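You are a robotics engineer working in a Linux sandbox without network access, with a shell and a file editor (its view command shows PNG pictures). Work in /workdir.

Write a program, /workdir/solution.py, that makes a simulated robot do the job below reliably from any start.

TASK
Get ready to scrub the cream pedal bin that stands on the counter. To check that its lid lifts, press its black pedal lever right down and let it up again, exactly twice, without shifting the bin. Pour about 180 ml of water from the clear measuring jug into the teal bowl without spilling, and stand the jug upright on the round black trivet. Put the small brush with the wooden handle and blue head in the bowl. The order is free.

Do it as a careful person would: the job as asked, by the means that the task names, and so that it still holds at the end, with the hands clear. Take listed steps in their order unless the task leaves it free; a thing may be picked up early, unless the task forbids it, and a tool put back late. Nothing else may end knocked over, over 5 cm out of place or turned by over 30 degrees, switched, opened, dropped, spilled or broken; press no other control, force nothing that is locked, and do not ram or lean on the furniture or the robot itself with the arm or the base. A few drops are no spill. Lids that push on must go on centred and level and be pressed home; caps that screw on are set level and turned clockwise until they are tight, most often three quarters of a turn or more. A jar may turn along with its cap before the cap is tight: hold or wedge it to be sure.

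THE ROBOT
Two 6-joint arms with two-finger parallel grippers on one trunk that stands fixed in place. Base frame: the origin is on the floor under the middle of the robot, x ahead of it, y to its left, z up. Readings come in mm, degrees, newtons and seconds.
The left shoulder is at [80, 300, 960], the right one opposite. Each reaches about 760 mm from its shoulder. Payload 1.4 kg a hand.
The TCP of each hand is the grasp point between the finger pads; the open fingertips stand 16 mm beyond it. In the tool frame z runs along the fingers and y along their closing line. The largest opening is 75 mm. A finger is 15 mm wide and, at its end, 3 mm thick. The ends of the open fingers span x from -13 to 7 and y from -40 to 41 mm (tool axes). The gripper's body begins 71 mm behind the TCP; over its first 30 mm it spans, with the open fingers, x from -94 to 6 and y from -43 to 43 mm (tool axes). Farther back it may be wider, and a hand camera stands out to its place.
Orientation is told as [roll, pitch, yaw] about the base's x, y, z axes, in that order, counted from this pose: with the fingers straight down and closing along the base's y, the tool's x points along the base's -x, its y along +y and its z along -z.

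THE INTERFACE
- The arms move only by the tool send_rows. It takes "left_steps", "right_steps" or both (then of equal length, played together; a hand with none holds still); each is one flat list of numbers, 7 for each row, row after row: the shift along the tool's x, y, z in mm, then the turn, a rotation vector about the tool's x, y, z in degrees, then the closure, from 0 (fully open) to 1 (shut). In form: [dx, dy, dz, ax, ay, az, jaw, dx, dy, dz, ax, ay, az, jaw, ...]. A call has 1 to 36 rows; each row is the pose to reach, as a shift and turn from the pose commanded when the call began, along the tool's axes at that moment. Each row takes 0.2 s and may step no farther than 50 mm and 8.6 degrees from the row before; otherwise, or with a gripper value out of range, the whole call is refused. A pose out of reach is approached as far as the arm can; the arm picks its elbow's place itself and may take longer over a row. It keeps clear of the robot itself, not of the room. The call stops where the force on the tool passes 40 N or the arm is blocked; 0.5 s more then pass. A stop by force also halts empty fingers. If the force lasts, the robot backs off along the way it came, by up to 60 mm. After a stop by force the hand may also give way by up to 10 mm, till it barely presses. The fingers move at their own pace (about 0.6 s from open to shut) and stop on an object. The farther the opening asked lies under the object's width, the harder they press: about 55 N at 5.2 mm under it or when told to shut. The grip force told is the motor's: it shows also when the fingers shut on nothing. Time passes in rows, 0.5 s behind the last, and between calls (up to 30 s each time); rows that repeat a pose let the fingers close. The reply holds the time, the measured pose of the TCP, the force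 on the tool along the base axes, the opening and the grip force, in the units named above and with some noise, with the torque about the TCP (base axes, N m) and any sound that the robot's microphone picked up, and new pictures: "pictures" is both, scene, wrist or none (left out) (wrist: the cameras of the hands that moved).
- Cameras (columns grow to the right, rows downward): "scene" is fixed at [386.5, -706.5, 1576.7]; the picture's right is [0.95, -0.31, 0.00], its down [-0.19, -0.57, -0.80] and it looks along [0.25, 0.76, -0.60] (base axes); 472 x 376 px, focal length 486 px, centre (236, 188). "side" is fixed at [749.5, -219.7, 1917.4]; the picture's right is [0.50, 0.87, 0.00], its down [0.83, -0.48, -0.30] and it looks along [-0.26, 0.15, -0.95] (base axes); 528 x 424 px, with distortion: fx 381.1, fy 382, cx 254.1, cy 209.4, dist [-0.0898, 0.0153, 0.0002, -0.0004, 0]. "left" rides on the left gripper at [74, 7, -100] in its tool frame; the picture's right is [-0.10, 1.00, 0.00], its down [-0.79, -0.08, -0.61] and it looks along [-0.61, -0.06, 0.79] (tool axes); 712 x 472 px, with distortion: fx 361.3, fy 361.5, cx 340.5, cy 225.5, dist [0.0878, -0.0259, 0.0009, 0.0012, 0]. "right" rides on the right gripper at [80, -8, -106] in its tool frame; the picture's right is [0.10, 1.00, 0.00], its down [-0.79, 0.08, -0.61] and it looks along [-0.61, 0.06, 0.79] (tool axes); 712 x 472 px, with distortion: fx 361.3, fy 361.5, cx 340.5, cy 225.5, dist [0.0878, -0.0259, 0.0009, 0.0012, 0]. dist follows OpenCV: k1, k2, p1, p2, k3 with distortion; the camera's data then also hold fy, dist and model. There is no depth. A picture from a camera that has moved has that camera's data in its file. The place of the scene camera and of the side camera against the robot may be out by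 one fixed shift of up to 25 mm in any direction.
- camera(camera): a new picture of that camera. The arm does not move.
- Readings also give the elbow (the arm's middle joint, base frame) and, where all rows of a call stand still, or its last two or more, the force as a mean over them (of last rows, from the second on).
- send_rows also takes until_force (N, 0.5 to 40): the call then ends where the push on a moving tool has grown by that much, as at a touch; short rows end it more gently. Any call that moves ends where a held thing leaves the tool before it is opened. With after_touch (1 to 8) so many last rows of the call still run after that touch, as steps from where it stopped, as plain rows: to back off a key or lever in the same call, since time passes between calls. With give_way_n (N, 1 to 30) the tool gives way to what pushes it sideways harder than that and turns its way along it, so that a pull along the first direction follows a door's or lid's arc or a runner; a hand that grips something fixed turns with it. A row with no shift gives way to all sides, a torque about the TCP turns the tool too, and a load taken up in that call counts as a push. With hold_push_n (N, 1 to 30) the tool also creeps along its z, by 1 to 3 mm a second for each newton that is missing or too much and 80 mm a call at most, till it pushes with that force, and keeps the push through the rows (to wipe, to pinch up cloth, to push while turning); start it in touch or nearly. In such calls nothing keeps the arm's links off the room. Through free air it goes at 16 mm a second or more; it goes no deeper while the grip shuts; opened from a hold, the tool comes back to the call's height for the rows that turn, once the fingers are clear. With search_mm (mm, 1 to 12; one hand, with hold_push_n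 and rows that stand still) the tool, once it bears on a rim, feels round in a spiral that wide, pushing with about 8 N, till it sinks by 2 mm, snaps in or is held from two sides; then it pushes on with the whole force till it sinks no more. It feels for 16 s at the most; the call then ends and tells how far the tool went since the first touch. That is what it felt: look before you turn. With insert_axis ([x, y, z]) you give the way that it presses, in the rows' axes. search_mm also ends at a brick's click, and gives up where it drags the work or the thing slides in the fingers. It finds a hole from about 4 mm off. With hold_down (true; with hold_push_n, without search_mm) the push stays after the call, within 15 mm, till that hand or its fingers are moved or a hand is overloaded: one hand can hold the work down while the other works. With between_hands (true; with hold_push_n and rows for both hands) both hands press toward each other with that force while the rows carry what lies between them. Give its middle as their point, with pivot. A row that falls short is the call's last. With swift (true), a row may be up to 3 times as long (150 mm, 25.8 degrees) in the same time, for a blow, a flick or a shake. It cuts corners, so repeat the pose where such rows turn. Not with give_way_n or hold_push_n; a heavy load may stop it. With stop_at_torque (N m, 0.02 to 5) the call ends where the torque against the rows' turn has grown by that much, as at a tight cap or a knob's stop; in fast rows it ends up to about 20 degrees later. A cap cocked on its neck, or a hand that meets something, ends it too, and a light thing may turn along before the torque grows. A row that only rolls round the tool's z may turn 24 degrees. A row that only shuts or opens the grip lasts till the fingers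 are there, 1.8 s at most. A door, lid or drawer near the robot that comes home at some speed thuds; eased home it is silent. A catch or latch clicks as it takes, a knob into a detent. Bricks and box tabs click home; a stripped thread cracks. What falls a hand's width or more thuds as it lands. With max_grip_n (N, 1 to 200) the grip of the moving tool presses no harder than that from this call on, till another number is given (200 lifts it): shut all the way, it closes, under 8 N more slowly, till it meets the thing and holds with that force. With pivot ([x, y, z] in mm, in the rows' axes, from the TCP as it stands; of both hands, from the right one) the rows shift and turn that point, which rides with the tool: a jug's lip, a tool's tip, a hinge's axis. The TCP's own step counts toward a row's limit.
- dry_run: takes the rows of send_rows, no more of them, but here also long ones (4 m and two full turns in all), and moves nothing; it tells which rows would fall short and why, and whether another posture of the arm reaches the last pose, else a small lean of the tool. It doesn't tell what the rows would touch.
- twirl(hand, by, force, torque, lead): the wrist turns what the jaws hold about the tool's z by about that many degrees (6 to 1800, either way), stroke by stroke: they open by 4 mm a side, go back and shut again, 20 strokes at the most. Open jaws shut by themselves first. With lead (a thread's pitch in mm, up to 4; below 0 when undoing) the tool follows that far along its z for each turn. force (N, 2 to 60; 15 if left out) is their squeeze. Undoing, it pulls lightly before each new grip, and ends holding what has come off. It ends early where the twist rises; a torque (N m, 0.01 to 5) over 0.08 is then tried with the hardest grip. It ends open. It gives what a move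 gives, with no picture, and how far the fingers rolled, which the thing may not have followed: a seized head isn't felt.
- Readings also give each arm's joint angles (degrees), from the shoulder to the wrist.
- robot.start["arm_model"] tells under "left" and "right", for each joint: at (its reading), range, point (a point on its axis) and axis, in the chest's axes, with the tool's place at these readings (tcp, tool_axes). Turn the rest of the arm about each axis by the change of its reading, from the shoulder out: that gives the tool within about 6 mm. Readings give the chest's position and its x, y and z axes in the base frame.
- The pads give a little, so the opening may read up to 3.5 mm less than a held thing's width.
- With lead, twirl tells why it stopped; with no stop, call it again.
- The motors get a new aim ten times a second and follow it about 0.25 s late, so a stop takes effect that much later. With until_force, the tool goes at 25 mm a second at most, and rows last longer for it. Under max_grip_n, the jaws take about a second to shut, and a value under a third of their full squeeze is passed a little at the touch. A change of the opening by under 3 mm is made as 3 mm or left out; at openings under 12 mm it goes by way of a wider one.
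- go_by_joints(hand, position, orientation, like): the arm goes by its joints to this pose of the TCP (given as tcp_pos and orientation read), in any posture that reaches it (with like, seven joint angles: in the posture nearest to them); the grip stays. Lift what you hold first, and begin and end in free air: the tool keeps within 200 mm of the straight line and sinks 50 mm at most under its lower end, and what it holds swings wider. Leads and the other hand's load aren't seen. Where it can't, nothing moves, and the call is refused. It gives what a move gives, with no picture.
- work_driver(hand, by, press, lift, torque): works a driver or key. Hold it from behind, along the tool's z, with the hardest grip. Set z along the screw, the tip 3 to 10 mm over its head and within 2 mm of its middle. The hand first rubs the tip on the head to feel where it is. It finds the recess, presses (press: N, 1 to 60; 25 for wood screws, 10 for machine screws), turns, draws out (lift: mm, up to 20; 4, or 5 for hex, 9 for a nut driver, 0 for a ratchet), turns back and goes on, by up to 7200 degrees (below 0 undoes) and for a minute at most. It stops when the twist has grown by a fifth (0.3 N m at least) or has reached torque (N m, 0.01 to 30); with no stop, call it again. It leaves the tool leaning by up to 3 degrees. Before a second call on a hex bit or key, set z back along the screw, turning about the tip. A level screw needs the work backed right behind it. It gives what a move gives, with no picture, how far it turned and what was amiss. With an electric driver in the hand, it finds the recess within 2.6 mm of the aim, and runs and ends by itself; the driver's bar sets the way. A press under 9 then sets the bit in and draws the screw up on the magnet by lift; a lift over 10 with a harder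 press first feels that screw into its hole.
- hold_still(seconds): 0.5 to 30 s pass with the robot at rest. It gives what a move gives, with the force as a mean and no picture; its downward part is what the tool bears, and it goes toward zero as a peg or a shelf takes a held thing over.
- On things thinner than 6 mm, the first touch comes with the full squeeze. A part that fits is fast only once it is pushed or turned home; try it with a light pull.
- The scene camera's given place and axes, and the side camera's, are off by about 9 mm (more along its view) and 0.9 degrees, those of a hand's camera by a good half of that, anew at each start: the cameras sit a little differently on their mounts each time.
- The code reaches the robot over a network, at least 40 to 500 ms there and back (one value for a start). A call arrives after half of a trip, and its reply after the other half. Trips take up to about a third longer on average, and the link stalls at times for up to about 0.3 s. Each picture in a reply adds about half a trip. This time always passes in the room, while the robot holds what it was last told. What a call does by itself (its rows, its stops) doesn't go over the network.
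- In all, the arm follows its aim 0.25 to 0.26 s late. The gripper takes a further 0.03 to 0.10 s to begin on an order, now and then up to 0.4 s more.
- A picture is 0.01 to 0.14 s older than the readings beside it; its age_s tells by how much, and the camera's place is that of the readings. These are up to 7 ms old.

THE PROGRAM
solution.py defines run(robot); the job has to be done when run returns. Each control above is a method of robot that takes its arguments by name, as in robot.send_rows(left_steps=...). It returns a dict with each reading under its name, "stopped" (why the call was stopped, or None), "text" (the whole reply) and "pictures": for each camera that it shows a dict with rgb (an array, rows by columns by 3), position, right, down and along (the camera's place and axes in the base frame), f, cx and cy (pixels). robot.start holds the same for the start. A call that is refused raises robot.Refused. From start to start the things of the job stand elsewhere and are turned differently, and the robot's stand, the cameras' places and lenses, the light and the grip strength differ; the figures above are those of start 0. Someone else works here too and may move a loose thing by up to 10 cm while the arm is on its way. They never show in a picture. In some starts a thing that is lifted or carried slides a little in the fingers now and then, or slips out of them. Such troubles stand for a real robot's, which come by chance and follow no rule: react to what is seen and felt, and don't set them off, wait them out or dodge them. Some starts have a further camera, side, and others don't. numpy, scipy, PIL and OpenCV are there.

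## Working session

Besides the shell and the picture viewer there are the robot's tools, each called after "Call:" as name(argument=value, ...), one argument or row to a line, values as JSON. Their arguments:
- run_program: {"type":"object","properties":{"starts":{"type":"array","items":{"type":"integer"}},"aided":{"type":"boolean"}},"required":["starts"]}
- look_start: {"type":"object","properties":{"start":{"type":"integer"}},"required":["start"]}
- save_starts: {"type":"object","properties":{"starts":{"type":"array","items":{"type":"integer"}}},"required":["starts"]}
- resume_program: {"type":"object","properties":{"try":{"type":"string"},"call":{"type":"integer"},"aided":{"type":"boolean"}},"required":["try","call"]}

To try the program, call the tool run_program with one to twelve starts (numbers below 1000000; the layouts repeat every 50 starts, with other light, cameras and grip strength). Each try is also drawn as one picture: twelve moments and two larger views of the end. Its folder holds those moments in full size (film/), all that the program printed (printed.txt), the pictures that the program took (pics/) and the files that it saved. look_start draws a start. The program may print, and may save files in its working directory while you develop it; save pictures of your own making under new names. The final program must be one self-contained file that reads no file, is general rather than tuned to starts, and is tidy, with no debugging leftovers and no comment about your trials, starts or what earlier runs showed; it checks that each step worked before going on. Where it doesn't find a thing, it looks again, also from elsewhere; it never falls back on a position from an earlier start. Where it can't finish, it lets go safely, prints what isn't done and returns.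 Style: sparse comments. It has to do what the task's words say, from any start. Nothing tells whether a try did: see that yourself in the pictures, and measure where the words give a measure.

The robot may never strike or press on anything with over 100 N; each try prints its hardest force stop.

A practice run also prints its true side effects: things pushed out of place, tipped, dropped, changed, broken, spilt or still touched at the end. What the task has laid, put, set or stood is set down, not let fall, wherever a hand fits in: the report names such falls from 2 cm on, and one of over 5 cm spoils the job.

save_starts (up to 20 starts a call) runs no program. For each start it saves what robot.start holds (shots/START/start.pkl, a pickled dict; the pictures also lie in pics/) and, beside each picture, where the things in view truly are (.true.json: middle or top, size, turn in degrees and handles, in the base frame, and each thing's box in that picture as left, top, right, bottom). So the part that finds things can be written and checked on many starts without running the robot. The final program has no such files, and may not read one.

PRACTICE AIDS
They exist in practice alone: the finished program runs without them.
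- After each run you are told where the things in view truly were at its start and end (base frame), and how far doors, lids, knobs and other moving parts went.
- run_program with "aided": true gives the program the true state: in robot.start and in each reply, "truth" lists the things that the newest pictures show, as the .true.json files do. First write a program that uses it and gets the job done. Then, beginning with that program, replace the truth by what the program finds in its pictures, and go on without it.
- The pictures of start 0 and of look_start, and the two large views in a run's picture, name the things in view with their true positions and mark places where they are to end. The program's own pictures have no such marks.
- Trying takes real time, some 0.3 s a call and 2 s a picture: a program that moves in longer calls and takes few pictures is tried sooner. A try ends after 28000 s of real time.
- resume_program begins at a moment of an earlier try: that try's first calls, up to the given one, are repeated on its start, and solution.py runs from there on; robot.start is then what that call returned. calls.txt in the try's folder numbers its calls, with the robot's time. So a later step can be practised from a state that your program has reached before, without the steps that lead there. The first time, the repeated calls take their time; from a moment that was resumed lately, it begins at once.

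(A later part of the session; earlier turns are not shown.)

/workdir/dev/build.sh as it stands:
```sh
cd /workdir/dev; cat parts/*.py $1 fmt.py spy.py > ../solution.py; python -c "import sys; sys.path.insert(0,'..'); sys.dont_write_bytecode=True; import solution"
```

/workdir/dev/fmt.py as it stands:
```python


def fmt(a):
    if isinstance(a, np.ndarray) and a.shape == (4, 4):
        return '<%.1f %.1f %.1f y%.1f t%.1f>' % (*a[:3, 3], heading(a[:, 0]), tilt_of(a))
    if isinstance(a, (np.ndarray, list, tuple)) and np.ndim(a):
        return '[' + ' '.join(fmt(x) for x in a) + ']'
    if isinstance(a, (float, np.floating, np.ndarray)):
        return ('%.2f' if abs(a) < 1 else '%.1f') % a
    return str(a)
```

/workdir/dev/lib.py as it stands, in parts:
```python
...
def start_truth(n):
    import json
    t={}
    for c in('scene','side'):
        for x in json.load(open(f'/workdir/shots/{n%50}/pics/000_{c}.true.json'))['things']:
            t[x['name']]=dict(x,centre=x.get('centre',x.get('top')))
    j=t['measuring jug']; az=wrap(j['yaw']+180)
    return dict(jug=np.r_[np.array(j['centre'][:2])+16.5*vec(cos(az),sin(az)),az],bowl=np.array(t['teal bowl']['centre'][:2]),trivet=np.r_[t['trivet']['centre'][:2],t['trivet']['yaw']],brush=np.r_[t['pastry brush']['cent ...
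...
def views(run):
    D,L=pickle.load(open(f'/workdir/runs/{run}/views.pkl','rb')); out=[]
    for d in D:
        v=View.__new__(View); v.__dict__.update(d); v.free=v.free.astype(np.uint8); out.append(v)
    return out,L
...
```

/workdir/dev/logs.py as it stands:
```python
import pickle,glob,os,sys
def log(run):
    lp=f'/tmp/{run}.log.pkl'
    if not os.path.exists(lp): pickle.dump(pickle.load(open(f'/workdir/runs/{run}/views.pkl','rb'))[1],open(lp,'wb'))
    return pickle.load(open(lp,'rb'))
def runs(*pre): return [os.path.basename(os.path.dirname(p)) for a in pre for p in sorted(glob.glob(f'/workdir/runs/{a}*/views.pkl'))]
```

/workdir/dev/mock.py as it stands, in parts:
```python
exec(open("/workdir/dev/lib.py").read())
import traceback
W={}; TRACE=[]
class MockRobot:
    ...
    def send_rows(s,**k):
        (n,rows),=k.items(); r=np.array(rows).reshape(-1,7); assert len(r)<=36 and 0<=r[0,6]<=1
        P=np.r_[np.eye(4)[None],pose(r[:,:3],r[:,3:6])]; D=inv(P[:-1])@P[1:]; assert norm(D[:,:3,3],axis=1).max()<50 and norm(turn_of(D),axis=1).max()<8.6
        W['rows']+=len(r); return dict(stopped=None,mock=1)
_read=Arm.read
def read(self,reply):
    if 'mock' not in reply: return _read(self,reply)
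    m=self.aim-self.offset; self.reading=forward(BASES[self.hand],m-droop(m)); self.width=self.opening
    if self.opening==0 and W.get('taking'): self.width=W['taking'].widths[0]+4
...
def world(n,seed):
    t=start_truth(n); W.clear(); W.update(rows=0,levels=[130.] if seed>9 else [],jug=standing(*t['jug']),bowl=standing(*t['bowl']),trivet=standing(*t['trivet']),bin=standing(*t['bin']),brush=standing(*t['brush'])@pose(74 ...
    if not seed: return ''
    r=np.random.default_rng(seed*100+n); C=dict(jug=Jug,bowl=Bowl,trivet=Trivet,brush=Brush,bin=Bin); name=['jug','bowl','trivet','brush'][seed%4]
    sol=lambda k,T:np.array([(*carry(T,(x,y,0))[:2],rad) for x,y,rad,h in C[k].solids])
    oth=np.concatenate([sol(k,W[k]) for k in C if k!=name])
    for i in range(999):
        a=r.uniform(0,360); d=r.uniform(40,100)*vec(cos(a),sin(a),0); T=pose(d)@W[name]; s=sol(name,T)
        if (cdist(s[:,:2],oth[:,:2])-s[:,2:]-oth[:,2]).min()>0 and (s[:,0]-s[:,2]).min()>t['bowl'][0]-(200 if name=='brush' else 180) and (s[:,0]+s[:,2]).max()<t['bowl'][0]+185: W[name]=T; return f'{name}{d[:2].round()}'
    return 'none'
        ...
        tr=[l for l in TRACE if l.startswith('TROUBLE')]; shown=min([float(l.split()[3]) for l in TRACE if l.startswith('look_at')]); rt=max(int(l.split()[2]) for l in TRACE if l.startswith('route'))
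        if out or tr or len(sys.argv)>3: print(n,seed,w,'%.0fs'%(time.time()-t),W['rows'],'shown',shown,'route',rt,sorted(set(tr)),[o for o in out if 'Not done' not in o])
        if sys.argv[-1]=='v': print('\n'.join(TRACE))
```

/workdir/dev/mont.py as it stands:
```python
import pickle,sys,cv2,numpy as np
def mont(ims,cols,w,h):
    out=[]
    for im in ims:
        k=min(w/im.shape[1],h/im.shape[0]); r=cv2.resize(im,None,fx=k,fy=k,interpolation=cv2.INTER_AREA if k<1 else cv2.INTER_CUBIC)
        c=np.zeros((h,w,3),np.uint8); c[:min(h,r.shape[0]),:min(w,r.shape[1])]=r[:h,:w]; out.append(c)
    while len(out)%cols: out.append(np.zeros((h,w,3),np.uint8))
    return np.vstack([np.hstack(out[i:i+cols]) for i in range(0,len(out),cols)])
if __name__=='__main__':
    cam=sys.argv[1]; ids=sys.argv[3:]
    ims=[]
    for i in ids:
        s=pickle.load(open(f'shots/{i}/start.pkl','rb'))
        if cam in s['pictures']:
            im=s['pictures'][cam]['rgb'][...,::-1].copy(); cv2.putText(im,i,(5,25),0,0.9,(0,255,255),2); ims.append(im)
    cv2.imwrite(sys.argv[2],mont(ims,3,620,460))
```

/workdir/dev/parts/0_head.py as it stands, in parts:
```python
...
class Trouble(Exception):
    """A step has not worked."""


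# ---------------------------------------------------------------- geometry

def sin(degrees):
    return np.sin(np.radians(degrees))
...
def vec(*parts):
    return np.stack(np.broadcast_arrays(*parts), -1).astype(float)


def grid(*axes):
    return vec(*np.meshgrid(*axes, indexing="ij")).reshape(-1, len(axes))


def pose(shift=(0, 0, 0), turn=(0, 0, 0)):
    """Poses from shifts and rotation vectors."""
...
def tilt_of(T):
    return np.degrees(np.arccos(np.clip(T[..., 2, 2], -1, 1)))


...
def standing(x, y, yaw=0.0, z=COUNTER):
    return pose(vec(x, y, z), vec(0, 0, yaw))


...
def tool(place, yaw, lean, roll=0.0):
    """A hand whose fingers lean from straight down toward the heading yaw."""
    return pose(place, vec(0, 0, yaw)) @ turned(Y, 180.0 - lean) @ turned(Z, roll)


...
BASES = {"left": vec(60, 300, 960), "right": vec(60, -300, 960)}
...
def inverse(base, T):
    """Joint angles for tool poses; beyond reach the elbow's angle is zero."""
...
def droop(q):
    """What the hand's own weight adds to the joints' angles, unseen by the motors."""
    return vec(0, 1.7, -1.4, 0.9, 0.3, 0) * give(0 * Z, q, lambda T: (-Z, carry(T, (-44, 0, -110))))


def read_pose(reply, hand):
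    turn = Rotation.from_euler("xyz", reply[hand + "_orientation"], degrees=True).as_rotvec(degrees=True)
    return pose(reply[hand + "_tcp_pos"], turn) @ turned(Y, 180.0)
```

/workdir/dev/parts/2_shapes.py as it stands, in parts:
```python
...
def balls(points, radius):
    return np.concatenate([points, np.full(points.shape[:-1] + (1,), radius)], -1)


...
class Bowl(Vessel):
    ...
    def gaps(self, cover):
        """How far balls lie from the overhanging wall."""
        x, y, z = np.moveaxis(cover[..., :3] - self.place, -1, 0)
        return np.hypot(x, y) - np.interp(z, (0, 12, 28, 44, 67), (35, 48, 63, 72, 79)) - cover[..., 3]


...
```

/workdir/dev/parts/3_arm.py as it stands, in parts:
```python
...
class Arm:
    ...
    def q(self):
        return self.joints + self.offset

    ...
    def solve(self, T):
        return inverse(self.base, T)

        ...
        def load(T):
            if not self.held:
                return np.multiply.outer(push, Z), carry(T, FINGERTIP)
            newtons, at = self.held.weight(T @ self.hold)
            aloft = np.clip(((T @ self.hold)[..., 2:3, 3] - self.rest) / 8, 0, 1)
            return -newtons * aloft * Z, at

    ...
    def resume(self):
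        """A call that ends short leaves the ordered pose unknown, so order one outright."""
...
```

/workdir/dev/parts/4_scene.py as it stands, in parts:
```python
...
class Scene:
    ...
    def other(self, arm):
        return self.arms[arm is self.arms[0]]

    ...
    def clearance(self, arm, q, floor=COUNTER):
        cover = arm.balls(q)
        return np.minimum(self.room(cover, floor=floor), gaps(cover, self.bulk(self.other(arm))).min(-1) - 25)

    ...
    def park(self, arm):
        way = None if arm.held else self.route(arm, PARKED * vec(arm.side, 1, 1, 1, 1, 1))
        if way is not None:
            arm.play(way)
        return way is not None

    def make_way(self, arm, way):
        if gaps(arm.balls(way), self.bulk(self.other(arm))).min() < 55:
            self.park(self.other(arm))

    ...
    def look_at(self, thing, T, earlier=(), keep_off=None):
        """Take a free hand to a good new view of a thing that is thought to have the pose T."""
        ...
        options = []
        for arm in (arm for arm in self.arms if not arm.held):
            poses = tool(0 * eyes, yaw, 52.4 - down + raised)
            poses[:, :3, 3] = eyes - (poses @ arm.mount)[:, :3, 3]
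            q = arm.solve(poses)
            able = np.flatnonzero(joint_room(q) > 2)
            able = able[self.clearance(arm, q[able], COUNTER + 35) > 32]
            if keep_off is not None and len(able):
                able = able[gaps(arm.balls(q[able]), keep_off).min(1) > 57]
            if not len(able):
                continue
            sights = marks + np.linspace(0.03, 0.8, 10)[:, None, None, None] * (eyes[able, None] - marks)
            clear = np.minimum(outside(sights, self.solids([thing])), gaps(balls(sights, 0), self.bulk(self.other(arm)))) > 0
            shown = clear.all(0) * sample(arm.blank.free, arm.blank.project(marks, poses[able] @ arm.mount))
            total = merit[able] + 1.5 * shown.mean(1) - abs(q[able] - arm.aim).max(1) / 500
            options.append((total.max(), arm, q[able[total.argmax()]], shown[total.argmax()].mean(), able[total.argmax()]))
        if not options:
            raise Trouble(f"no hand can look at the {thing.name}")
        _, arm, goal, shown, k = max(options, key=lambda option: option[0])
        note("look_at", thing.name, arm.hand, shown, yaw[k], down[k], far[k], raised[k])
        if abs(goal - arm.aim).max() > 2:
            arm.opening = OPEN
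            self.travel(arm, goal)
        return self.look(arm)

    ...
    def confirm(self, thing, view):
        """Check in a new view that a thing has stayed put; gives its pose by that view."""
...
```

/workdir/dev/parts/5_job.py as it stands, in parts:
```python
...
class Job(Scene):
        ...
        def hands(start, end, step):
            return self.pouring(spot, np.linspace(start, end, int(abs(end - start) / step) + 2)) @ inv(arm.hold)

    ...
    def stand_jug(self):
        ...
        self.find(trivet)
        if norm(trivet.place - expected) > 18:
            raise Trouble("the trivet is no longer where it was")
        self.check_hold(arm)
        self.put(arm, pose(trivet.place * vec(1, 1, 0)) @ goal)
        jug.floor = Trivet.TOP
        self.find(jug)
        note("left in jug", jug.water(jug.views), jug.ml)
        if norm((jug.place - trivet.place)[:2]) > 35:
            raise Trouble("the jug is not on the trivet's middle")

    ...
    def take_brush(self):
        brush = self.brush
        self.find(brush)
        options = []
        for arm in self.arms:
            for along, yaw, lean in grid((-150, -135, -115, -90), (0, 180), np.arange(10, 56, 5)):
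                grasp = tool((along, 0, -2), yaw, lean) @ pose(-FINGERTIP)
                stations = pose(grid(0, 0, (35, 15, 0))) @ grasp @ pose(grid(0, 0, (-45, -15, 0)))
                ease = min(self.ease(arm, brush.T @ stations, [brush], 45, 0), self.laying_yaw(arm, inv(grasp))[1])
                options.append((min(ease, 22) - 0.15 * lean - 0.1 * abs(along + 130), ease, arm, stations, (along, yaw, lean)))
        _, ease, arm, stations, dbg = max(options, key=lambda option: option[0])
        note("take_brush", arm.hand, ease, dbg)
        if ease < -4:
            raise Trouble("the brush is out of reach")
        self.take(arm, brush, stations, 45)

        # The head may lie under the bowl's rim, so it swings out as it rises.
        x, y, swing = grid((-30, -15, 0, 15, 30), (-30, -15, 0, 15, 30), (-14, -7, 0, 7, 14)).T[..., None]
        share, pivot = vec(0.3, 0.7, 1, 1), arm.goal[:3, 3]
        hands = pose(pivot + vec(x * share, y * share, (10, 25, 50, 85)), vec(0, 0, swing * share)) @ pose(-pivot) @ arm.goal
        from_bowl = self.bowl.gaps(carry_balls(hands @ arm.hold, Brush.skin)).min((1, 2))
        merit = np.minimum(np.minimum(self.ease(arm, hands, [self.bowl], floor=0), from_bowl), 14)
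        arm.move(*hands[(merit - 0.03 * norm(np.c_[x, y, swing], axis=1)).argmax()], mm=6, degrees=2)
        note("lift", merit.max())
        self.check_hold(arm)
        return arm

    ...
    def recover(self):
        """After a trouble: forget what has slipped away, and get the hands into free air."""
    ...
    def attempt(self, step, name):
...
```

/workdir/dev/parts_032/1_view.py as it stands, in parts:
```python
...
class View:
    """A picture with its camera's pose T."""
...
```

```bash
cd /workdir/dev; cat > /tmp/e.py <<'E'
import sys; sys.path.insert(0,'/workdir/dev'); from ed import F
F(5).r("""        if norm((jug.place - trivet.place)[:2]) > 35:
            raise Trouble("the jug is not on the trivet's middle")""","""        if norm((jug.place - trivet.place)[:2]) > 32 or tilt_of(jug.T) > 4:
            raise Trouble("the jug does not stand upright on the trivet's middle")""")
s=open('mock.py').read()
s=s.replace("W['rows']+=len(r); return dict(stopped=None,mock=1)","W['rows']+=len(r); return dict(stopped=None,mock=1,text='')\n    def go_by_joints(s,**k): return dict(stopped=None,mock=1,text='')\n    hold_still=go_by_joints")
s=s.replace("if out or tr or len(sys.argv)>3: print(n,seed,w,","if out or tr or len(sys.argv)>3: print(n,seed,w,[l[:42] for l in TRACE if l.startswith(('take_','lay '))],[l.split()[-1] for l in TRACE if l.startswith(('pour ','stand '))],")
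open('mock.py','w').write(s)
E
python /tmp/e.py; (python mock.py "range(0,30,2)" "[0]" a > m1.txt 2>&1 & python mock.py "range(1,30,2)" "[0]" a > m2.txt 2>&1; wait); sort -n m1.txt m2.txt | sed "s/take_//g; s/'//g" | cut -c1-220
```

```text
0 0  [jug [-127.1 -26.0 -135.7 20.7], brush right 38.1 [-135.0 0.00 55.0], lay 30 38.1] [21.4, 50.0] 3s 791 shown 0.57 route 9 [] []
1 0  [jug [-127.0 -26.0 -135.8 20.7], brush left 42.5 [-135.0 0.00 55.0], lay -30 42.5] [36.8, 50.0] 3s 805 shown 0.57 route 14 [] []
2 0  [jug [-127.4 -26.0 -138.4 20.7], brush left 21.7 [-135.0 0.00 40.0], lay -30 21.7] [42.6, 50.0] 3s 855 shown 0.64 route 10 [] []
3 0  [jug [-124.6 -26.0 -135.5 20.7], brush left 42.5 [-135.0 0.00 55.0], lay -30 42.5] [24.1, 50.0] 3s 840 shown 0.57 route 19 [] []
4 0  [jug [-124.4 -26.0 -136.7 21.7], brush right 23.8 [-135.0 0.00 45.0], lay 30 23.8] [41.8, 49.7] 2s 785 shown 0.64 route 35 [] []
5 0  [jug [-26.0 -126.6 20.7 -135.8], brush left 37.2 [-135.0 0.00 55.0], lay -30 42.5] [34.2, 49.7] 3s 833 shown 0.14 route 25 [] []
6 0  [jug [-127.0 -26.0 -135.8 20.7], brush left 42.5 [-135.0 0.00 55.0], lay -30 42.5] [28.8, 50.0] 2s 823 shown 0.57 route 14 [] []
7 0  [jug [-127.4 -26.0 -138.4 20.7], brush left 21.7 [-135.0 0.00 40.0], lay -30 21.7] [42.6, 50.0] 3s 843 shown 0.64 route 6 [] []
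8 0  [jug [-11.4 -132.8 32.4 -136.8], brush left 21.7 [-135.0 0.00 40.0], lay -30 21.7] [41.4, 49.7] 2s 857 shown 0.57 route 25 [] []
9 0  [jug [-127.4 -26.0 -138.4 20.7], brush left 21.7 [-135.0 0.00 40.0], lay -30 21.7] [42.6, 50.0] 3s 843 shown 0.64 route 4 [] []
10 0  [jug [-127.4 -26.0 -138.4 20.7], brush left 21.7 [-135.0 0.00 40.0], lay -30 21.7] [42.6, 50.0] 3s 775 shown 0.64 route 2 [] []
11 0  [jug [-128.1 -26.0 -136.4 20.7], brush left 34.1 [-135.0 0.00 45.0], lay -20 34.1] [36.0, 50.0] 3s 765 shown 0.64 route 2 [] []
12 0  [jug [-128.8 -26.0 -136.7 20.7], brush left 34.1 [-135.0 0.00 45.0], lay -20 34.1] [41.0, 50.0] 3s 811 shown 0.64 route 10 [] []
13 0  [jug [-125.5 -26.0 -135.9 20.7], brush right 38.1 [-135.0 0.00 55.0], lay 30 38.1] [36.8, 50.0] 3s 745 shown 0.57 route 4 [] []
14 0  [jug [-127.4 -26.0 -138.4 20.7], brush left 21.7 [-135.0 0.00 40.0], lay -30 21.7] [42.6, 50.0] 3s 860 shown 0.64 route 38 [] []
15 0  [jug [-127.0 -26.0 -135.8 20.7], brush left 38.3 [-135.0 0.00 55.0], lay -30 42.5] [28.1, 49.7] 3s 820 shown 0.57 route 5 [] []
16 0  [jug [-125.6 -26.0 -138.6 20.7], brush left 32.6 [-135.0 0.00 45.0], lay -30 32.6] [43.2, 50.0] 3s 805 shown 0.64 route 1 [] []
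17 0  [jug [-127.3 -26.0 -136.0 25.4], brush left 21.9 [-150.0 0.00 50.0], lay -30 21.9] [30.3, 43.7] 2s 802 shown 0.57 route 4 [] []
18 0  [jug [-127.4 -26.0 -138.4 20.7], brush left 21.7 [-135.0 0.00 40.0], lay -30 21.7] [42.6, 50.0] 2s 815 shown 0.64 route 5 [] []
19 0  [jug [-127.4 -26.0 -138.4 20.7], brush left 21.7 [-135.0 0.00 40.0], lay -30 21.7] [42.6, 50.0] 2s 787 shown 0.64 route 2 [] []
20 0  [jug [-127.2 -26.0 -137.1 20.7], brush left 26.0 [-135.0 0.00 45.0], lay -30 26.0] [41.6, 50.0] 2s 762 shown 0.64 route 2 [] []
21 0  [jug [-127.0 -26.0 -135.8 20.7], brush left 30.3 [-135.0 0.00 55.0], lay -30 42.5] [28.5, 49.3] 2s 833 shown 0.57 route 4 [] []
22 0  [jug [-128.4 -26.0 -138.1 20.7], brush left 21.7 [-135.0 0.00 40.0], lay -30 21.7] [42.6, 50.0] 2s 767 shown 0.64 route 0 [] []
23 0  [jug [-127.4 -26.0 -138.4 20.7], brush left 21.7 [-135.0 0.00 40.0], lay -30 21.7] [42.6, 50.0] 2s 784 shown 0.64 route 0 [] []
24 0  [jug [-125.6 -26.0 -137.2 20.7], brush left 35.5 [-135.0 0.00 50.0], lay -30 35.5] [42.2, 50.0] 2s 759 shown 0.64 route 3 [] []
25 0  [jug [-127.4 -26.0 -138.4 20.7], brush left 21.7 [-135.0 0.00 40.0], lay -30 21.7] [42.6, 50.0] 2s 855 shown 0.64 route 38 [] []
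26 0  [jug [-129.7 -26.0 -135.1 6.3], brush left 45.1 [-135.0 0.00 50.0], lay -20 45.0] [19.3, 50.0] 2s 797 shown 0.57 route 1 [] []
27 0  [jug [-125.5 -26.0 -140.1 20.7], brush left 25.6 [-135.0 0.00 40.0], lay -40 25.5] [42.8, 49.7] 2s 891 shown 0.64 route 38 [] []
28 0  [jug [-127.4 -26.0 -138.4 20.7], brush left 21.7 [-135.0 0.00 40.0], lay -30 21.7] [42.6, 50.0] 2s 851 shown 0.64 route 7 [] []
29 0  [jug [-126.4 -26.0 -135.4 20.7], brush left 42.5 [-135.0 0.00 55.0], lay -30 42.5] [36.8, 50.0] 2s 818 shown 0.57 route 14 [] []
```

```bash
cd /workdir/dev; python mock.py "[5]" "[0]" v | grep -E "look_at|stand|pour" | cut -c1-120; grep -h "look_at trivet" ../runs/03[0-2]*/notes.txt | awk '{print $5}' | sort | uniq -c | tr '\n' ';'; (python mock.py "range(0,30,2)" "[1,2,3,4,10]" > m1.txt 2>&1 & python mock.py "range(1,30,2)" "[1,2,3,4,10]" > m2.txt 2>&1; wait); sort -n m1.txt m2.txt | sed "s/take_//g; s/'//g" | cut -c1-260
```

```text
look_at bin left 1.0 -20.0 28.0 1.1 17.0
look_at bin right 1.0 50.0 21.0 1.1 17.0
STEP pouring 180 ml into the bowl
look_at bowl left 1.0 -30.0 28.0 1.1 17.0
look_at bowl right 1.0 60.0 14.0 1.1 17.0
look_at jug right 0.92 20.0 21.0 1.1 17.0
look_at jug right 1.0 -20.0 21.0 1.4 17.0
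pour <-0.0 -0.0 0.0 y-40.0 t0.0> 34.2
look_at bowl left 1.0 -50.0 14.0 2.1 -6.0
look_at bowl left 0.14 -50.0 14.0 2.1 -6.0
look_at bowl left 0.14 -50.0 14.0 2.1 -6.0
STEP standing the jug on the trivet
stand <9.0 0.0 933.0 y-30.0 t0.0> 49.7
look_at trivet left 0.79 -60.0 21.0 1.1 17.0
look_at trivet left 0.79 -30.0 21.0 1.4 17.0
look_at jug left 1.0 -40.0 21.0 1.1 17.0
look_at jug right 0.92 40.0 21.0 1.1 17.0
look_at bowl left 1.0 -10.0 28.0 1.1 17.0
look_at bowl left 1.0 -40.0 28.0 1.1 17.0
look_at bowl left 1.0 -40.0 28.0 1.1 17.0
look_at bowl left 1.0 0.00 21.0 1.1 17.0
look_at brush left 0.86 -20.0 35.0 1.1 17.0
look_at brush right 1.0 40.0 35.0 1.7 17.0
look_at brush left 0.57 -30.0 28.0 1.1 17.0
look_at brush left 0.64 0.00 28.0 1.4 17.0
      3 0.64;     15 0.71;     26 0.79;0 1 bowl[99. -1.] [jug [-127.1 -36.0 -135.7 -4.0], jug [-127.1 -36.0 -135.7 -4.0], jug [-127.1 -36.0 -135.7 -4.0], jug [-127.1 -36.0 -135.7 -4.0], jug [-127.1 -36.0 -135.7 -4.0], jug [-127.1 -36.0 -135.7 -4.0], jug [-127.1 -36.0 -135.7 -4.0], jug [-127.1 -36.0
5 3 brush[ 65. -29.] [jug [-26.0 -126.6 20.7 -135.8], brush left -5.6 [-150.0 0.00 50.0], brush left -5.6 [-150.0 0.00 50.0], brush left -5.6 [-150.0 0.00 50.0], brush left -5.6 [-150.0 0.00 50.0], brush left -5.6 [-150.0 0.00 50.0], brush left -5.6 [-150.0 0.
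8 1 bowl[-72.  28.] [jug [-5.2 -132.8 35.2 -136.8], brush left 22.5 [-150.0 0.00 40.0], lay -30 34.3] [42.3, 42.3, 42.3, 42.3, 42.3, 42.3, 49.9] 2s 854 shown 0.64 route 12 [TROUBLE no hand can look at the bowl] []
8 3 brush[ 41. -57.] [jug [-11.4 -132.8 27.2 -136.8], brush right -8.4 [-150.0 0.00 40.0], brush right -8.4 [-150.0 0.00 40.0], brush right -8.4 [-150.0 0.00 40.0], brush right -8.4 [-150.0 0.00 40.0], brush right -8.4 [-150.0 0.00 40.0], brush right -8.4 [-15
17 1 bowl[93.  1.] [jug [-127.3 -36.0 -136.0 -36.0], jug [-127.3 -36.0 -136.0 -36.0], jug [-127.3 -36.0 -136.0 -36.0], jug [-127.3 -36.0 -136.0 -36.0], jug [-127.3 -36.0 -136.0 -36.0], jug [-127.3 -36.0 -136.0 -36.0], jug [-127.3 -36.0 -136.0 -36.0], jug [-127
17 3 brush[ 78. -18.] [jug [-127.3 -26.0 -136.0 25.4], brush left -5.7 [-115.0 0.00 55.0], brush left -5.7 [-115.0 0.00 55.0], brush left -5.7 [-115.0 0.00 55.0], brush left -5.7 [-115.0 0.00 55.0], brush left -5.7 [-115.0 0.00 55.0], brush left -5.7 [-115.0 0
21 3 brush[ 36. -29.] [jug [-127.0 -26.0 -135.8 20.7], brush left -6.0 [-150.0 0.00 50.0], brush left -6.0 [-150.0 0.00 50.0], brush left -6.0 [-150.0 0.00 50.0], brush left -6.0 [-150.0 0.00 50.0], brush left -6.0 [-150.0 0.00 50.0], brush left -6.0 [-150.0 0
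24 1 bowl[ 83. -16.] [jug [-125.6 -36.0 -137.2 20.7], brush right -36.4 [-135.0 180.0 10.0], brush right -36.4 [-135.0 180.0 10.0], brush right -36.4 [-135.0 180.0 10.0], brush right -36.4 [-135.0 180.0 10.0], brush right -36.4 [-135.0 180.0 10.0], brush right
26 1 bowl[96.  4.] [jug [-129.7 -26.0 -135.1 -36.0], jug [-129.7 -26.0 -135.1 -36.0], jug [-129.7 -26.0 -135.1 -36.0], jug [-129.7 -26.0 -135.1 -36.0], jug [-129.7 -26.0 -135.1 -36.0], jug [-129.7 -26.0 -135.1 -36.0], jug [-129.7 -26.0 -135.1 -36.0], jug [-129
```

```bash
cd /workdir/dev; cat > /tmp/e.py <<'E'
import sys; sys.path.insert(0,'/workdir/dev'); from ed import F
F(4).r(".min(-1) - 25)",".min(-1) - 16)").r(".min() < 55:",".min() < 46:").r("keep_off).min(1) > 57]","keep_off).min(1) > 48]")
F(5).r("grid((-150, -135, -115, -90), (0, 180), np.arange(10, 56, 5))","grid((-162, -150, -135, -115, -90), (0, 180), np.arange(10, 61, 5))")
s=open('mock.py').read()
s=s.replace("[l[:42] for l in TRACE if l.startswith(('take_','lay '))],[l.split()[-1] for l in TRACE if l.startswith(('pour ','stand '))]","sorted({l[:42] for l in TRACE if l.startswith(('take_','lay '))}),{l.split()[-1] for l in TRACE if l.startswith(('pour ','stand '))}")
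open('mock.py','w').write(s)
E
python /tmp/e.py; python mock.py "[5,8]" "[0]" v | grep -E "look_at bowl" | cut -c1-120; (python mock.py "range(0,30,2)" "[1,2,3,4,5,7,8]" > m1.txt 2>&1 & python mock.py "range(1,30,2)" "[1,2,3,4,5,7,8]" > m2.txt 2>&1; wait); sort -n m1.txt m2.txt | sed "s/take_//g; s/'//g" | cut -c1-260
```

```text
look_at bowl right 1.0 30.0 21.0 0.90 17.0
look_at bowl left 1.0 -40.0 28.0 1.4 17.0
look_at bowl left 1.0 -50.0 14.0 2.1 -6.0
look_at bowl left 0.14 -50.0 14.0 2.1 -6.0
look_at bowl left 0.14 -50.0 14.0 2.1 -6.0
look_at bowl left 1.0 -10.0 28.0 1.1 17.0
look_at bowl left 1.0 -40.0 28.0 1.1 17.0
look_at bowl left 1.0 -40.0 28.0 1.1 17.0
look_at bowl right 1.0 40.0 28.0 1.4 17.0
look_at bowl right 1.0 40.0 35.0 1.1 17.0
look_at bowl right 1.0 0.00 28.0 1.1 17.0
look_at bowl left 1.0 -60.0 21.0 1.7 6.0
look_at bowl left 0.71 -60.0 21.0 1.7 6.0
look_at bowl left 0.50 -60.0 21.0 1.7 6.0
look_at bowl left 1.0 -20.0 35.0 1.1 17.0
look_at bowl left 1.0 20.0 21.0 0.90 17.0
look_at bowl left 1.0 -10.0 35.0 1.1 17.0
look_at bowl left 1.0 -40.0 35.0 1.1 17.0
0 1 bowl[99. -1.] [brush left -36.0 [-135.0 0.00 10.0], jug [-127.1 -36.0 -135.7 -4.0]] set() 6s 877 shown 0.92 route 5 [TROUBLE the brush is out of reach, "TROUBLE the jugs handle is out of reach"] []
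1 5 bowl[78. -2.] [lay -20 8.1, brush left 8.1 [-162.0 0.00 60.0], jug [-127.0 -36.0 -135.8 -36.0]] set() 3s 729 shown 0.64 route 0 ["TROUBLE the jugs handle is out of reach"] []
5 5 bowl[99. 11.] [brush left -36.0 [-135.0 0.00 10.0], jug [-74.6 -126.6 -36.0 -135.8]] set() 5s 823 shown 0.92 route 7 [TROUBLE the brush is out of reach, "TROUBLE the jugs handle is out of reach"] []
5 7 brush[ 91. -32.] [brush left -9.9 [-150.0 0.00 50.0], jug [-26.0 -126.6 20.7 -135.8]] {34.2, 31.0} 5s 891 shown 0.14 route 38 [TROUBLE the brush is out of reach] []
8 1 bowl[-72.  28.] [lay -30 34.3, brush left 22.5 [-150.0 0.00 40.0], jug [-5.2 -132.8 35.2 -136.8]] {42.3, 49.9} 2s 857 shown 0.64 route 17 [TROUBLE no hand can look at the bowl] []
8 3 brush[ 41. -57.] [brush left -5.4 [-162.0 0.00 35.0], jug [-11.4 -132.8 27.2 -136.8]] {29.0, 41.4} 4s 897 shown 0.5 route 21 [TROUBLE the brush is out of reach] []
8 5 bowl[-38.  23.] [lay -30 31.9, brush left 31.9 [-135.0 0.00 40.0], jug [-11.8 -132.8 35.2 -136.8]] {49.9, 42.0} 2s 894 shown 0.64 route 17 [TROUBLE no hand can look at the bowl] []
17 1 bowl[93.  1.] [brush left -36.0 [-135.0 0.00 10.0], jug [-127.3 -36.0 -136.0 -36.0]] set() 6s 828 shown 0.92 route 36 [TROUBLE the brush is out of reach, "TROUBLE the jugs handle is out of reach"] []
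17 3 brush[ 78. -18.] [brush left -5.7 [-115.0 0.00 55.0], jug [-127.3 -26.0 -136.0 25.4]] {30.8, 23.9} 4s 778 shown 0.79 route 2 [TROUBLE the brush is out of reach] []
17 5 bowl[81. -0.] [lay -20 4.9, brush left 5.0 [-162.0 0.00 60.0], jug [-127.3 -36.0 -136.0 -36.0]] set() 3s 761 shown 0.57 route 2 ["TROUBLE the jugs handle is out of reach"] []
26 1 bowl[96.  4.] [lay -10 31.8, brush left 31.8 [-162.0 0.00 60.0], jug [-129.7 -26.0 -135.1 -36.0]] set() 3s 754 shown 0.57 route 20 ["TROUBLE the jugs handle is out of reach"] []
```

```bash
cd /workdir/dev; cat > /tmp/e.py <<'E'
import sys; sys.path.insert(0,'/workdir/dev'); from ed import F
F(4).r(""".min() < 46:
            self.park(self.other(arm))
""",""".min() < 46 and not self.park(self.other(arm)):
            raise Trouble("the arms are in each other's way")
""").r("""            if keep_off is not None and len(able):
                able = able[gaps(arm.balls(q[able]), keep_off).min(1) > 48]
""","").r("""            options.append((total.max()""","""            if keep_off is not None:
                total -= gaps(arm.balls(q[able]), keep_off).min(1) < 52
            options.append((total.max()""")
F(5).r("""            sweep = arm.balls(arm.solve(hands(0, 90, 17))).reshape(-1, 4)
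            return self.confirm(bowl, self.look_at(bowl, bowl.T, keep_off=sweep))
""","""            sweep = arm.solve(hands(0, 90, 17))
            view = self.look_at(bowl, bowl.T, keep_off=arm.balls(sweep).reshape(-1, 4))
            self.make_way(arm, sweep)
            return self.confirm(bowl, view)
""")
E
python /tmp/e.py; python mock.py "[5,8]" "[0,1]" v | grep -E "look_at bowl|route|TROU|STEP" | awk '/STEP pour/{p=1} /STEP stand/{p=0} p' | cut -c1-120; cat > moves.py <<'E'
from lib import *
from logs import *
for run in runs(*sys.argv[1:]):
    try: L=log(run)
    except Exception: continue
    last={}; held={}; 
    for i,(c,k,r) in enumerate(L):
        was=dict(held)
        if 'held' in k: held[k['hand']]=k['held']
        for x in r.get('truth') or []:
            if 'centre' not in x or x['name'] not in('measuring jug','teal bowl','trivet','pastry brush','pedal bin','portobello mushroom'): continue
            n=x['name']; p=np.array(x['centre']); h=any(v and v in n for v in [*held.values(),*was.values()])
            if n in last and norm(p-last[n][0])>5 and not h and not last[n][2]: print(run,last[n][3]+1,i+1,n,last[n][0],p-last[n][0],x['yaw']-last[n][1],held)
            last[n]=p,x['yaw'],h,i
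E
python moves.py 01[4-9] 02 03 | cut -c1-200 | awk '{c[$1]++} c[$1]<3'
```

```text
STEP pouring 180 ml into the bowl
look_at bowl right 1.0 30.0 21.0 0.90 17.0
route right 0 [38.2 48.4] 2
look_at bowl left 1.0 -40.0 28.0 1.4 17.0
route left 0 [63.6 41.8] 2
route right 0 [41.8 90.9] 2
route right 0 [90.9 71.0] 2
route right 0 [71.0 51.0] 2
look_at bowl left 1.0 -50.0 14.0 2.1 -6.0
route left 0 [56.7 124.0] 2
route right 27 [34.0 34.2] 8
look_at bowl left 0.14 -50.0 14.0 2.1 -6.0
look_at bowl left 0.14 -50.0 14.0 2.1 -6.0
STEP pouring 180 ml into the bowl
look_at bowl right 1.0 40.0 35.0 1.1 17.0
route right 0 [62.0 93.5] 2
look_at bowl right 1.0 0.00 28.0 1.1 17.0
route right 0 [93.5 68.1] 2
route right 0 [68.1 62.7] 2
route right 0 [62.7 65.5] 2
route right 0 [65.5 43.9] 2
look_at bowl left 1.0 -60.0 21.0 1.7 6.0
route left 0 [63.6 32.9] 2
route right 21 [33.6 37.0] 4
look_at bowl left 0.71 -60.0 21.0 1.7 6.0
look_at bowl left 0.50 -60.0 21.0 1.7 6.0
STEP pouring 180 ml into the bowl
look_at bowl left 1.0 -30.0 35.0 1.1 17.0
route left 0 [63.6 64.2] 2
look_at bowl right 1.0 50.0 28.0 1.4 17.0
route right 0 [139.6 36.0] 2
route right 0 [36.0 85.9] 2
route right 0 [85.9 71.0] 2
route right 0 [71.0 51.0] 2
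look_at bowl left 1.0 -60.0 14.0 1.7 6.0
route left 0 [64.2 94.3] 2
route right 24 [34.0 37.0] 7
look_at bowl left 0.71 -60.0 14.0 1.7 6.0
look_at bowl left 0.57 -60.0 14.0 1.7 6.0
STEP pouring 180 ml into the bowl
look_at bowl right 1.0 60.0 35.0 1.1 17.0
route right 0 [139.6 93.5] 2
look_at bowl left 1.0 -60.0 28.0 1.1 17.0
route left 0 [63.6 41.8] 2
route right 0 [41.8 65.5] 2
route left 0 [50.5 45.9] 2
route left 12 [45.9 136.6] 4
route right 0 [65.5 57.1] 2
look_at bowl left 1.0 -60.0 35.0 1.1 17.0
route left 11 [136.6 50.4] 3
route left 1 [50.4 136.6] 3
route right 47 [33.6 37.0] 6
TROUBLE no hand can look at the bowl
STEP pouring 180 ml into the bowl
TROUBLE no hand can look at the bowl
STEP pouring 180 ml into the bowl
TROUBLE no hand can look at the bowl
STEP pouring 180 ml into the bowl
TROUBLE no hand can look at the bowl
STEP pouring 180 ml into the bowl
TROUBLE no hand can look at the bowl
STEP pouring 180 ml into the bowl
TROUBLE no hand can look at the bowl
014_start0 158 159 pastry brush [550. -98. 921.] [-31. -19.  -1.] -1.0 {'left': None, 'right': None}
028_start17 79 80 measuring jug [ 727. -209.  989.] [-4.  0. 11.] 0.0 {'left': None, 'right': None}
028_start17 80 81 measuring jug [ 723. -209. 1000.] [-6. -2.  8.] 0.0 {'left': None, 'right': None}
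028_start26 74 75 measuring jug [729. -66. 990.] [-5. -2.  6.] 0.0 {'left': None, 'right': None}
028_start26 75 76 measuring jug [724. -68. 996.] [-4. -2.  8.] 0.0 {'left': None, 'right': None}
029_start54 71 72 measuring jug [ 694. -239.  989.] [-5.  0.  9.] 1.0 {'left': None, 'right': None}
029_start54 72 73 measuring jug [ 689. -239.  998.] [-4.  0. 12.] 0.0 {'left': None, 'right': None}
030_start50 77 78 measuring jug [ 740. -225.  990.] [-3. -1. 10.] 0.0 {'left': None, 'right': None}
030_start50 78 79 measuring jug [ 737. -226. 1000.] [-5.  0.  8.] 0.0 {'left': None, 'right': None}
030_start51 75 76 measuring jug [ 729. -166.  989.] [-4. -1. 11.] 0.0 {'left': None, 'right': None}
030_start51 76 77 measuring jug [ 725. -167. 1000.] [-5. -1.  5.] 0.0 {'left': None, 'right': None}
030_start53 75 76 measuring jug [ 740. -189.  990.] [-4.  0.  7.] 0.0 {'left': None, 'right': None}
030_start53 76 77 measuring jug [ 736. -189.  997.] [-6.  0.  5.] 0.0 {'left': None, 'right': None}
030_start56 73 74 measuring jug [ 729. -166.  990.] [-4.  0. 11.] 0.0 {'left': None, 'right': None}
030_start56 74 75 measuring jug [ 725. -166. 1001.] [-5. -1.  6.] 0.0 {'left': None, 'right': None}
030_start57 69 70 measuring jug [ 628. -168.  991.] [-4. -1. 10.] 0.0 {'left': None, 'right': None}
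030_start57 70 71 measuring jug [ 624. -169. 1001.] [-5.  0.  8.] 0.0 {'left': None, 'right': None}
030_start60 71 72 measuring jug [ 627. -166.  991.] [-4. -1. 11.] 0.0 {'left': None, 'right': None}
030_start60 72 73 measuring jug [ 623. -167. 1002.] [-4. -1.  8.] 0.0 {'left': None, 'right': None}
031_start62 77 78 measuring jug [ 679. -116.  990.] [-4. -1. 11.] 0.0 {'left': None, 'right': None}
031_start62 78 79 measuring jug [ 675. -117. 1001.] [-4. -2.  8.] 0.0 {'left': None, 'right': None}
031_start63 70 71 measuring jug [ 729. -215.  989.] [-5.  0. 12.] 0.0 {'left': None, 'right': None}
031_start63 71 72 measuring jug [ 724. -215. 1001.] [-5. -1.  3.] 0.0 {'left': None, 'right': None}
031_start64 129 130 pastry brush [450. -48. 921.] [87. -6.  0.] 3.0 {'left': None, 'right': None}
031_start65 72 73 measuring jug [ 730. -166.  990.] [-5. -1.  6.] 1.0 {'left': None, 'right': None}
031_start65 73 74 measuring jug [ 725. -167.  996.] [-6. -1.  7.] 0.0 {'left': None, 'right': None}
031_start66 69 70 measuring jug [ 627. -215.  992.] [-3.  0. 12.] 0.0 {'left': None, 'right': None}
031_start66 70 71 measuring jug [ 624. -215. 1004.] [-5. -1.  6.] 0.0 {'left': None, 'right': None}
031_start68 106 107 measuring jug [ 629. -166.  990.] [-1. -2.  5.] 0.0 {'left': None, 'right': None}
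031_start68 107 108 measuring jug [ 628. -168.  995.] [-4.  0.  9.] 0.0 {'left': None, 'right': None}
031_start69 68 69 measuring jug [ 626. -166.  991.] [-4. -1.  9.] 0.0 {'left': None, 'right': None}
031_start69 69 70 measuring jug [ 622. -167. 1000.] [-4. -1. 10.] 0.0 {'left': None, 'right': None}
032_start105 77 78 measuring jug [ 735. -269.  990.] [-4. -1. 13.] 0.0 {'left': None, 'right': None}
032_start105 78 79 measuring jug [ 731. -270. 1003.] [-4.  0.  4.] -1.0 {'left': None, 'right': None}
032_start108 114 115 measuring jug [ 422. -209. 1005.] [-12.  -4.  -2.] 0.0 {'left': None, 'right': None}
032_start108 163 164 measuring jug [ 410. -213. 1003.] [5. 2. 1.] 0.0 {'left': None, 'right': None}
032_start118 77 78 measuring jug [ 629. -168.  991.] [-4.  0. 10.] 0.0 {'left': None, 'right': None}
032_start118 78 79 measuring jug [ 625. -168. 1001.] [-5. -1.  6.] 0.0 {'left': None, 'right': None}
032_start124 72 73 measuring jug [ 677. -215.  990.] [-4.  0.  9.] 0.0 {'left': None, 'right': None}
032_start124 73 74 measuring jug [ 673. -215.  999.] [-5.  0.  7.] 0.0 {'left': None, 'right': None}
032_start70 175 176 teal bowl [580.  30. 949.] [7. 0. 0.] -3.0 {'left': 'brush', 'right': None}
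032_start70 176 177 teal bowl [587.  30. 949.] [ 9. -1.  0.] -3.0 {'left': 'brush', 'right': None}
032_start71 77 78 measuring jug [ 729. -165.  990.] [-4. -1.  8.] 0.0 {'left': None, 'right': None}
032_start71 78 79 measuring jug [ 725. -166.  998.] [-6. -2.  6.] 0.0 {'left': None, 'right': None}
032_start73 70 71 measuring jug [ 628. -166.  992.] [-4. -1. 10.] 0.0 {'left': None, 'right': None}
032_start73 71 72 measuring jug [ 624. -167. 1002.] [-5. -1.  7.] 0.0 {'left': None, 'right': None}
```

```bash
cd /workdir/dev; cat > /tmp/e.py <<'E'
import sys; sys.path.insert(0,'/workdir/dev'); from ed import F
F(0).r('''    """A step has not worked."""
''','''    """A step has not worked."""


class NoVantage(Trouble):
    """No free hand can get to a view of a thing."""
''')
F(4).r('raise Trouble(f"no hand can look','raise NoVantage(f"no hand can look')
F(5).r("""            sweep = arm.solve(hands(0, 90, 17))
            view = self.look_at(bowl, bowl.T, keep_off=arm.balls(sweep).reshape(-1, 4))
            self.make_way(arm, sweep)
            return self.confirm(bowl, view)
""","""            sweep, T = arm.solve(hands(0, 90, 17)), bowl.T
            with suppress(NoVantage):
                T = self.confirm(bowl, self.look_at(bowl, T, keep_off=arm.balls(sweep).reshape(-1, 4)))
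            self.make_way(arm, sweep)
            return T
""")
s=open('mock.py').read()
s=s.replace("    if not seed: return ''\n","""    if not seed: return ''
    if seed>=100:
        W['levels']=[]; d=pose(vec(seed//1000*10,seed%1000-500,0)-vec(*t['bowl'],0))
        for k in('jug','bowl','trivet','brush','bin'): W[k]=d@W[k]
        return ''
""")
open('mock.py','w').write(s)
E
python /tmp/e.py; python - <<'E'
from lib import *
for n in range(30):
    t=start_truth(n); b=t['bowl']; print(n,b.astype(int),*[(t[k]-np.r_[b,0]).round().astype(int) for k in('jug','trivet','brush')])
E
```

```text
0 [630 -20] [ 115 -188   84] [ -70 -220  -90] [-80 -78   0]
1 [630  30] [ 100 -178   90] [ -79 -258  -89] [-80 -78   0]
2 [530  30] [ 100 -178   90] [ -89 -290 -177] [-80 -78   0]
3 [630  30] [ 111 -203   95] [ -83 -305   76] [ -71 -118   -3]
4 [580 -20] [ 115 -204   91] [ -94 -227 -172] [-80 -78   0]
5 [630  30] [ 107 -313  -83] [ -70 -220  -90] [-80 -78   0]
6 [630  30] [ 100 -178   90] [ -83 -229 -169] [-80 -78   0]
7 [530  30] [ 100 -178   90] [ -78 -244 -179] [-80 -78   0]
8 [530  30] [  87 -215  -91] [ -91 -244   83] [-80 -78   0]
9 [530  30] [ 100 -178   90] [ -82 -229 -100] [-80 -78   0]
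10 [530  30] [ 100 -178   90] [ -79 -308  -82] [-80 -78   0]
11 [580  80] [ 119 -196   90] [ -46 -250 -179] [-80 -78   0]
12 [580  80] [ 100 -178   90] [ -87 -288    2] [-80 -78   0]
13 [630 -20] [ 100 -178   90] [ -89 -248 -172] [-80 -78   0]
14 [530  30] [ 100 -178   90] [ -73 -241 -175] [-80 -78   0]
15 [630  30] [ 100 -178   90] [ -85 -223    5] [-80 -78   0]
16 [530 -20] [ 100 -178   90] [ -87 -269    0] [-80 -78   0]
17 [630  30] [  99 -221   85] [ -96 -204   -1] [-80 -78   0]
18 [530  30] [ 100 -178   90] [ -82 -271  -80] [-80 -78   0]
19 [530  30] [ 100 -178   90] [ -81 -279   -1] [-80 -78   0]
20 [580  30] [ 100 -178   90] [ -72 -249 -176] [-80 -78   0]
21 [630  30] [ 100 -178   90] [ -89 -216    2] [-80 -78   0]
22 [530  30] [ 116 -195   85] [ -86 -278   -4] [-80 -78   0]
23 [530  30] [ 100 -178   90] [ -92 -306  -95] [-80 -78   0]
24 [580 -20] [ 100 -178   90] [ -80 -286 -170] [-128   -2  -83]
25 [530  30] [ 100 -178   90] [ -85 -248  -10] [-80 -78   0]
26 [630 130] [ 100 -178   90] [ -86 -297  -90] [-80 -78   0]
27 [480 -20] [ 100 -178   90] [ -83 -220   -2] [-80 -78   0]
28 [530  30] [ 100 -178   90] [ -79 -236  -98] [-80 -78   0]
29 [630  30] [ 122 -196   90] [ -58 -313  -99] [-80 -78   0]
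```

```bash
cd /workdir/dev; S="[48480,48580,48630,53630,53580,58630,63630,63580,63430,53430,68530]"; (python mock.py "[0,5,11,24]" $S > m1.txt 2>&1 & python mock.py "[3,8,17,29]" $S > m2.txt 2>&1; wait); sort -n m1.txt m2.txt | sed "s/take_//g; s/'//g" | cut -c1-260
```

```text
0 68530  [lay -20 34.6, brush left 34.6 [-150.0 0.00 60.0], jug [-128.1 -26.0 -134.4 -26.0]] set() 3s 744 shown 0.57 route 0 ["TROUBLE the jugs handle is out of reach"] []
3 68530  [lay -20 34.6, brush left 34.6 [-150.0 0.00 60.0], jug [-124.4 -26.0 -134.4 -26.0]] set() 3s 742 shown 0.57 route 0 ["TROUBLE the jugs handle is out of reach"] []
5 68530  [lay -20 34.6, brush left 34.6 [-150.0 0.00 60.0], jug [-36.0 -126.3 -26.0 -134.7]] set() 3s 764 shown 0.57 route 0 ["TROUBLE the jugs handle is out of reach"] []
8 63580  [lay -20 35.0, brush left 35.1 [-135.0 0.00 50.0], jug [-26.0 -132.5 -26.0 -133.8]] set() 3s 663 shown 0.64 route 2 ["TROUBLE the jugs handle is out of reach"] []
8 63630  [lay -20 45.0, brush left 45.1 [-135.0 0.00 50.0], jug [-26.0 -133.5 -26.0 -132.8]] set() 3s 725 shown 0.57 route 0 ["TROUBLE the jugs handle is out of reach"] []
8 68530  [lay -20 34.6, brush left 34.6 [-150.0 0.00 60.0], jug [-36.0 -130.8 -26.0 -133.6]] set() 3s 687 shown 0.57 route 0 ["TROUBLE the jugs handle is out of reach"] []
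11 68530  [lay -20 34.6, brush left 34.6 [-150.0 0.00 60.0], jug [-126.3 -26.0 -134.3 -26.0]] set() 3s 740 shown 0.57 route 0 ["TROUBLE the jugs handle is out of reach"] []
24 68530  [lay -20 34.6, brush left 34.1 [-150.0 0.00 60.0], jug [-126.8 -26.0 -134.7 -10.3]] set() 3s 731 shown 0.57 route 0 ["TROUBLE the jugs handle is out of reach"] []
29 68530  [lay -20 34.6, brush left 34.6 [-150.0 0.00 60.0], jug [-126.2 -26.0 -134.3 -26.0]] set() 3s 740 shown 0.57 route 0 ["TROUBLE the jugs handle is out of reach"] []
```

```bash
cd /workdir/dev; python - <<'E'
import pickle
D,L=pickle.load(open('/workdir/runs/032_start105/views.pkl','rb'))
pickle.dump((D[:22],L[:109]),open('/workdir/dev/slip105.pkl','wb'))
print(L[108][1].keys(), L[107][2]['text'][:700])
E
cat > e11.py <<'E'


def run(robot):
    import pickle
    D, L = pickle.load(open('/workdir/dev/slip105.pkl', 'rb'))
    robot.start = robot.hold_still(seconds=0.5)
    robot.start["pictures"] = {h: robot.camera(camera=h)["pictures"][h] for h in BASES}
    job = Job(robot)
    for arm in job.arms:
        n, k, r = [l for l in L if l[1].get('hand') == arm.hand and 'q' in l[1]][-1]
        m = inverse(BASES[arm.hand], read_pose(r, arm.hand))
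        arm.offset, arm.base = k['q'] - m - droop(m), k['base']
        for i, d in enumerate(D):
            if d['hand'] == arm.hand and i != 20:
                v = View.__new__(View); v.__dict__.update(d); v.free = v.free.astype(np.uint8); v.arm = arm
                job.known.append(v); arm.mount = d['mount']; arm.blank = arm.blank or v
    job.bin.T, job.bowl.T, job.trivet.T = standing(725, 245, -0.4), standing(632.5, 25.5), standing(560.6, -191.9, 92)
    job.brush.T, job.jug.T = standing(622.8, -51.2, -0.4), standing(739, -285, -83)
    job.jug.ml, job.jug.handled = 263, True
    arm = job.arms[1]
    stations = tool(vec(-96, -vec(119, 64, 9), (121, 86, 81)), 90, 68)
    arm.held, arm.hold, arm.first_hold, arm.opening, arm.release = job.jug, k['hold'], k['hold'], 0, (40, inv(stations[-1]) @ stations[-2::-1])
    for arm in job.arms:
        arm.resume()
    job.recover()
    job.attempt(job.pour, "pouring 180 ml into the bowl")
    job.attempt(job.stand_jug, "standing the jug on the trivet")
    job.attempt(job.check_water, "getting the bowl's level to 180 ml")
    job.attempt(job.lay_brush, "putting the brush in the bowl")
    job.attempt(job.finish, "clearing the hands")
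E
sh build.sh e11.py
```

```text
dict_keys(['hand', 'position', 'orientation', 'like', 'aim', 'q', 'trim', 'sense', 'base', 'held', 'hold']) t: 227.9
left_tcp_pos: [357.0, 253.9, 1124.2]
left_orientation: [-2.2, -36.4, -37.6]
left_ft_force: [-0.6, -0.1, -0.7]
left_torque: [-0.02, 0.03, 0.0]
left_width: 74.9
left_gripper_force: 0.0
left_joint angles: [0.6, -5.3, 0.0, 79.1, 76.8, 67.2, -31.7]
left_elbow: [56.0, 300.0, 1222.9]
right_tcp_pos: [506.3, -22.4, 1084.2]
right_orientation: [10.7, -72.0, 8.3]
right_ft_force: [-2.6, -1.3, -0.2]
right_torque: [0.0, 0.02, 0.01]
right_width: 0.0
right_gripper_force: 41.7
right_joint angles: [36.1, 9.3, 0.0, 99.1, -0.1, 105.7, 8.6]
right_elbow: [111.0, -263.1, 1221.0]
chest position: [0.1, -0.0, 960.0]
chest axes: [[1.0, 0.0, 0.0], [0.0, 1.0, 0.0], [0.0, 0.0, 1.0]]
stopped (right hand): the held
```

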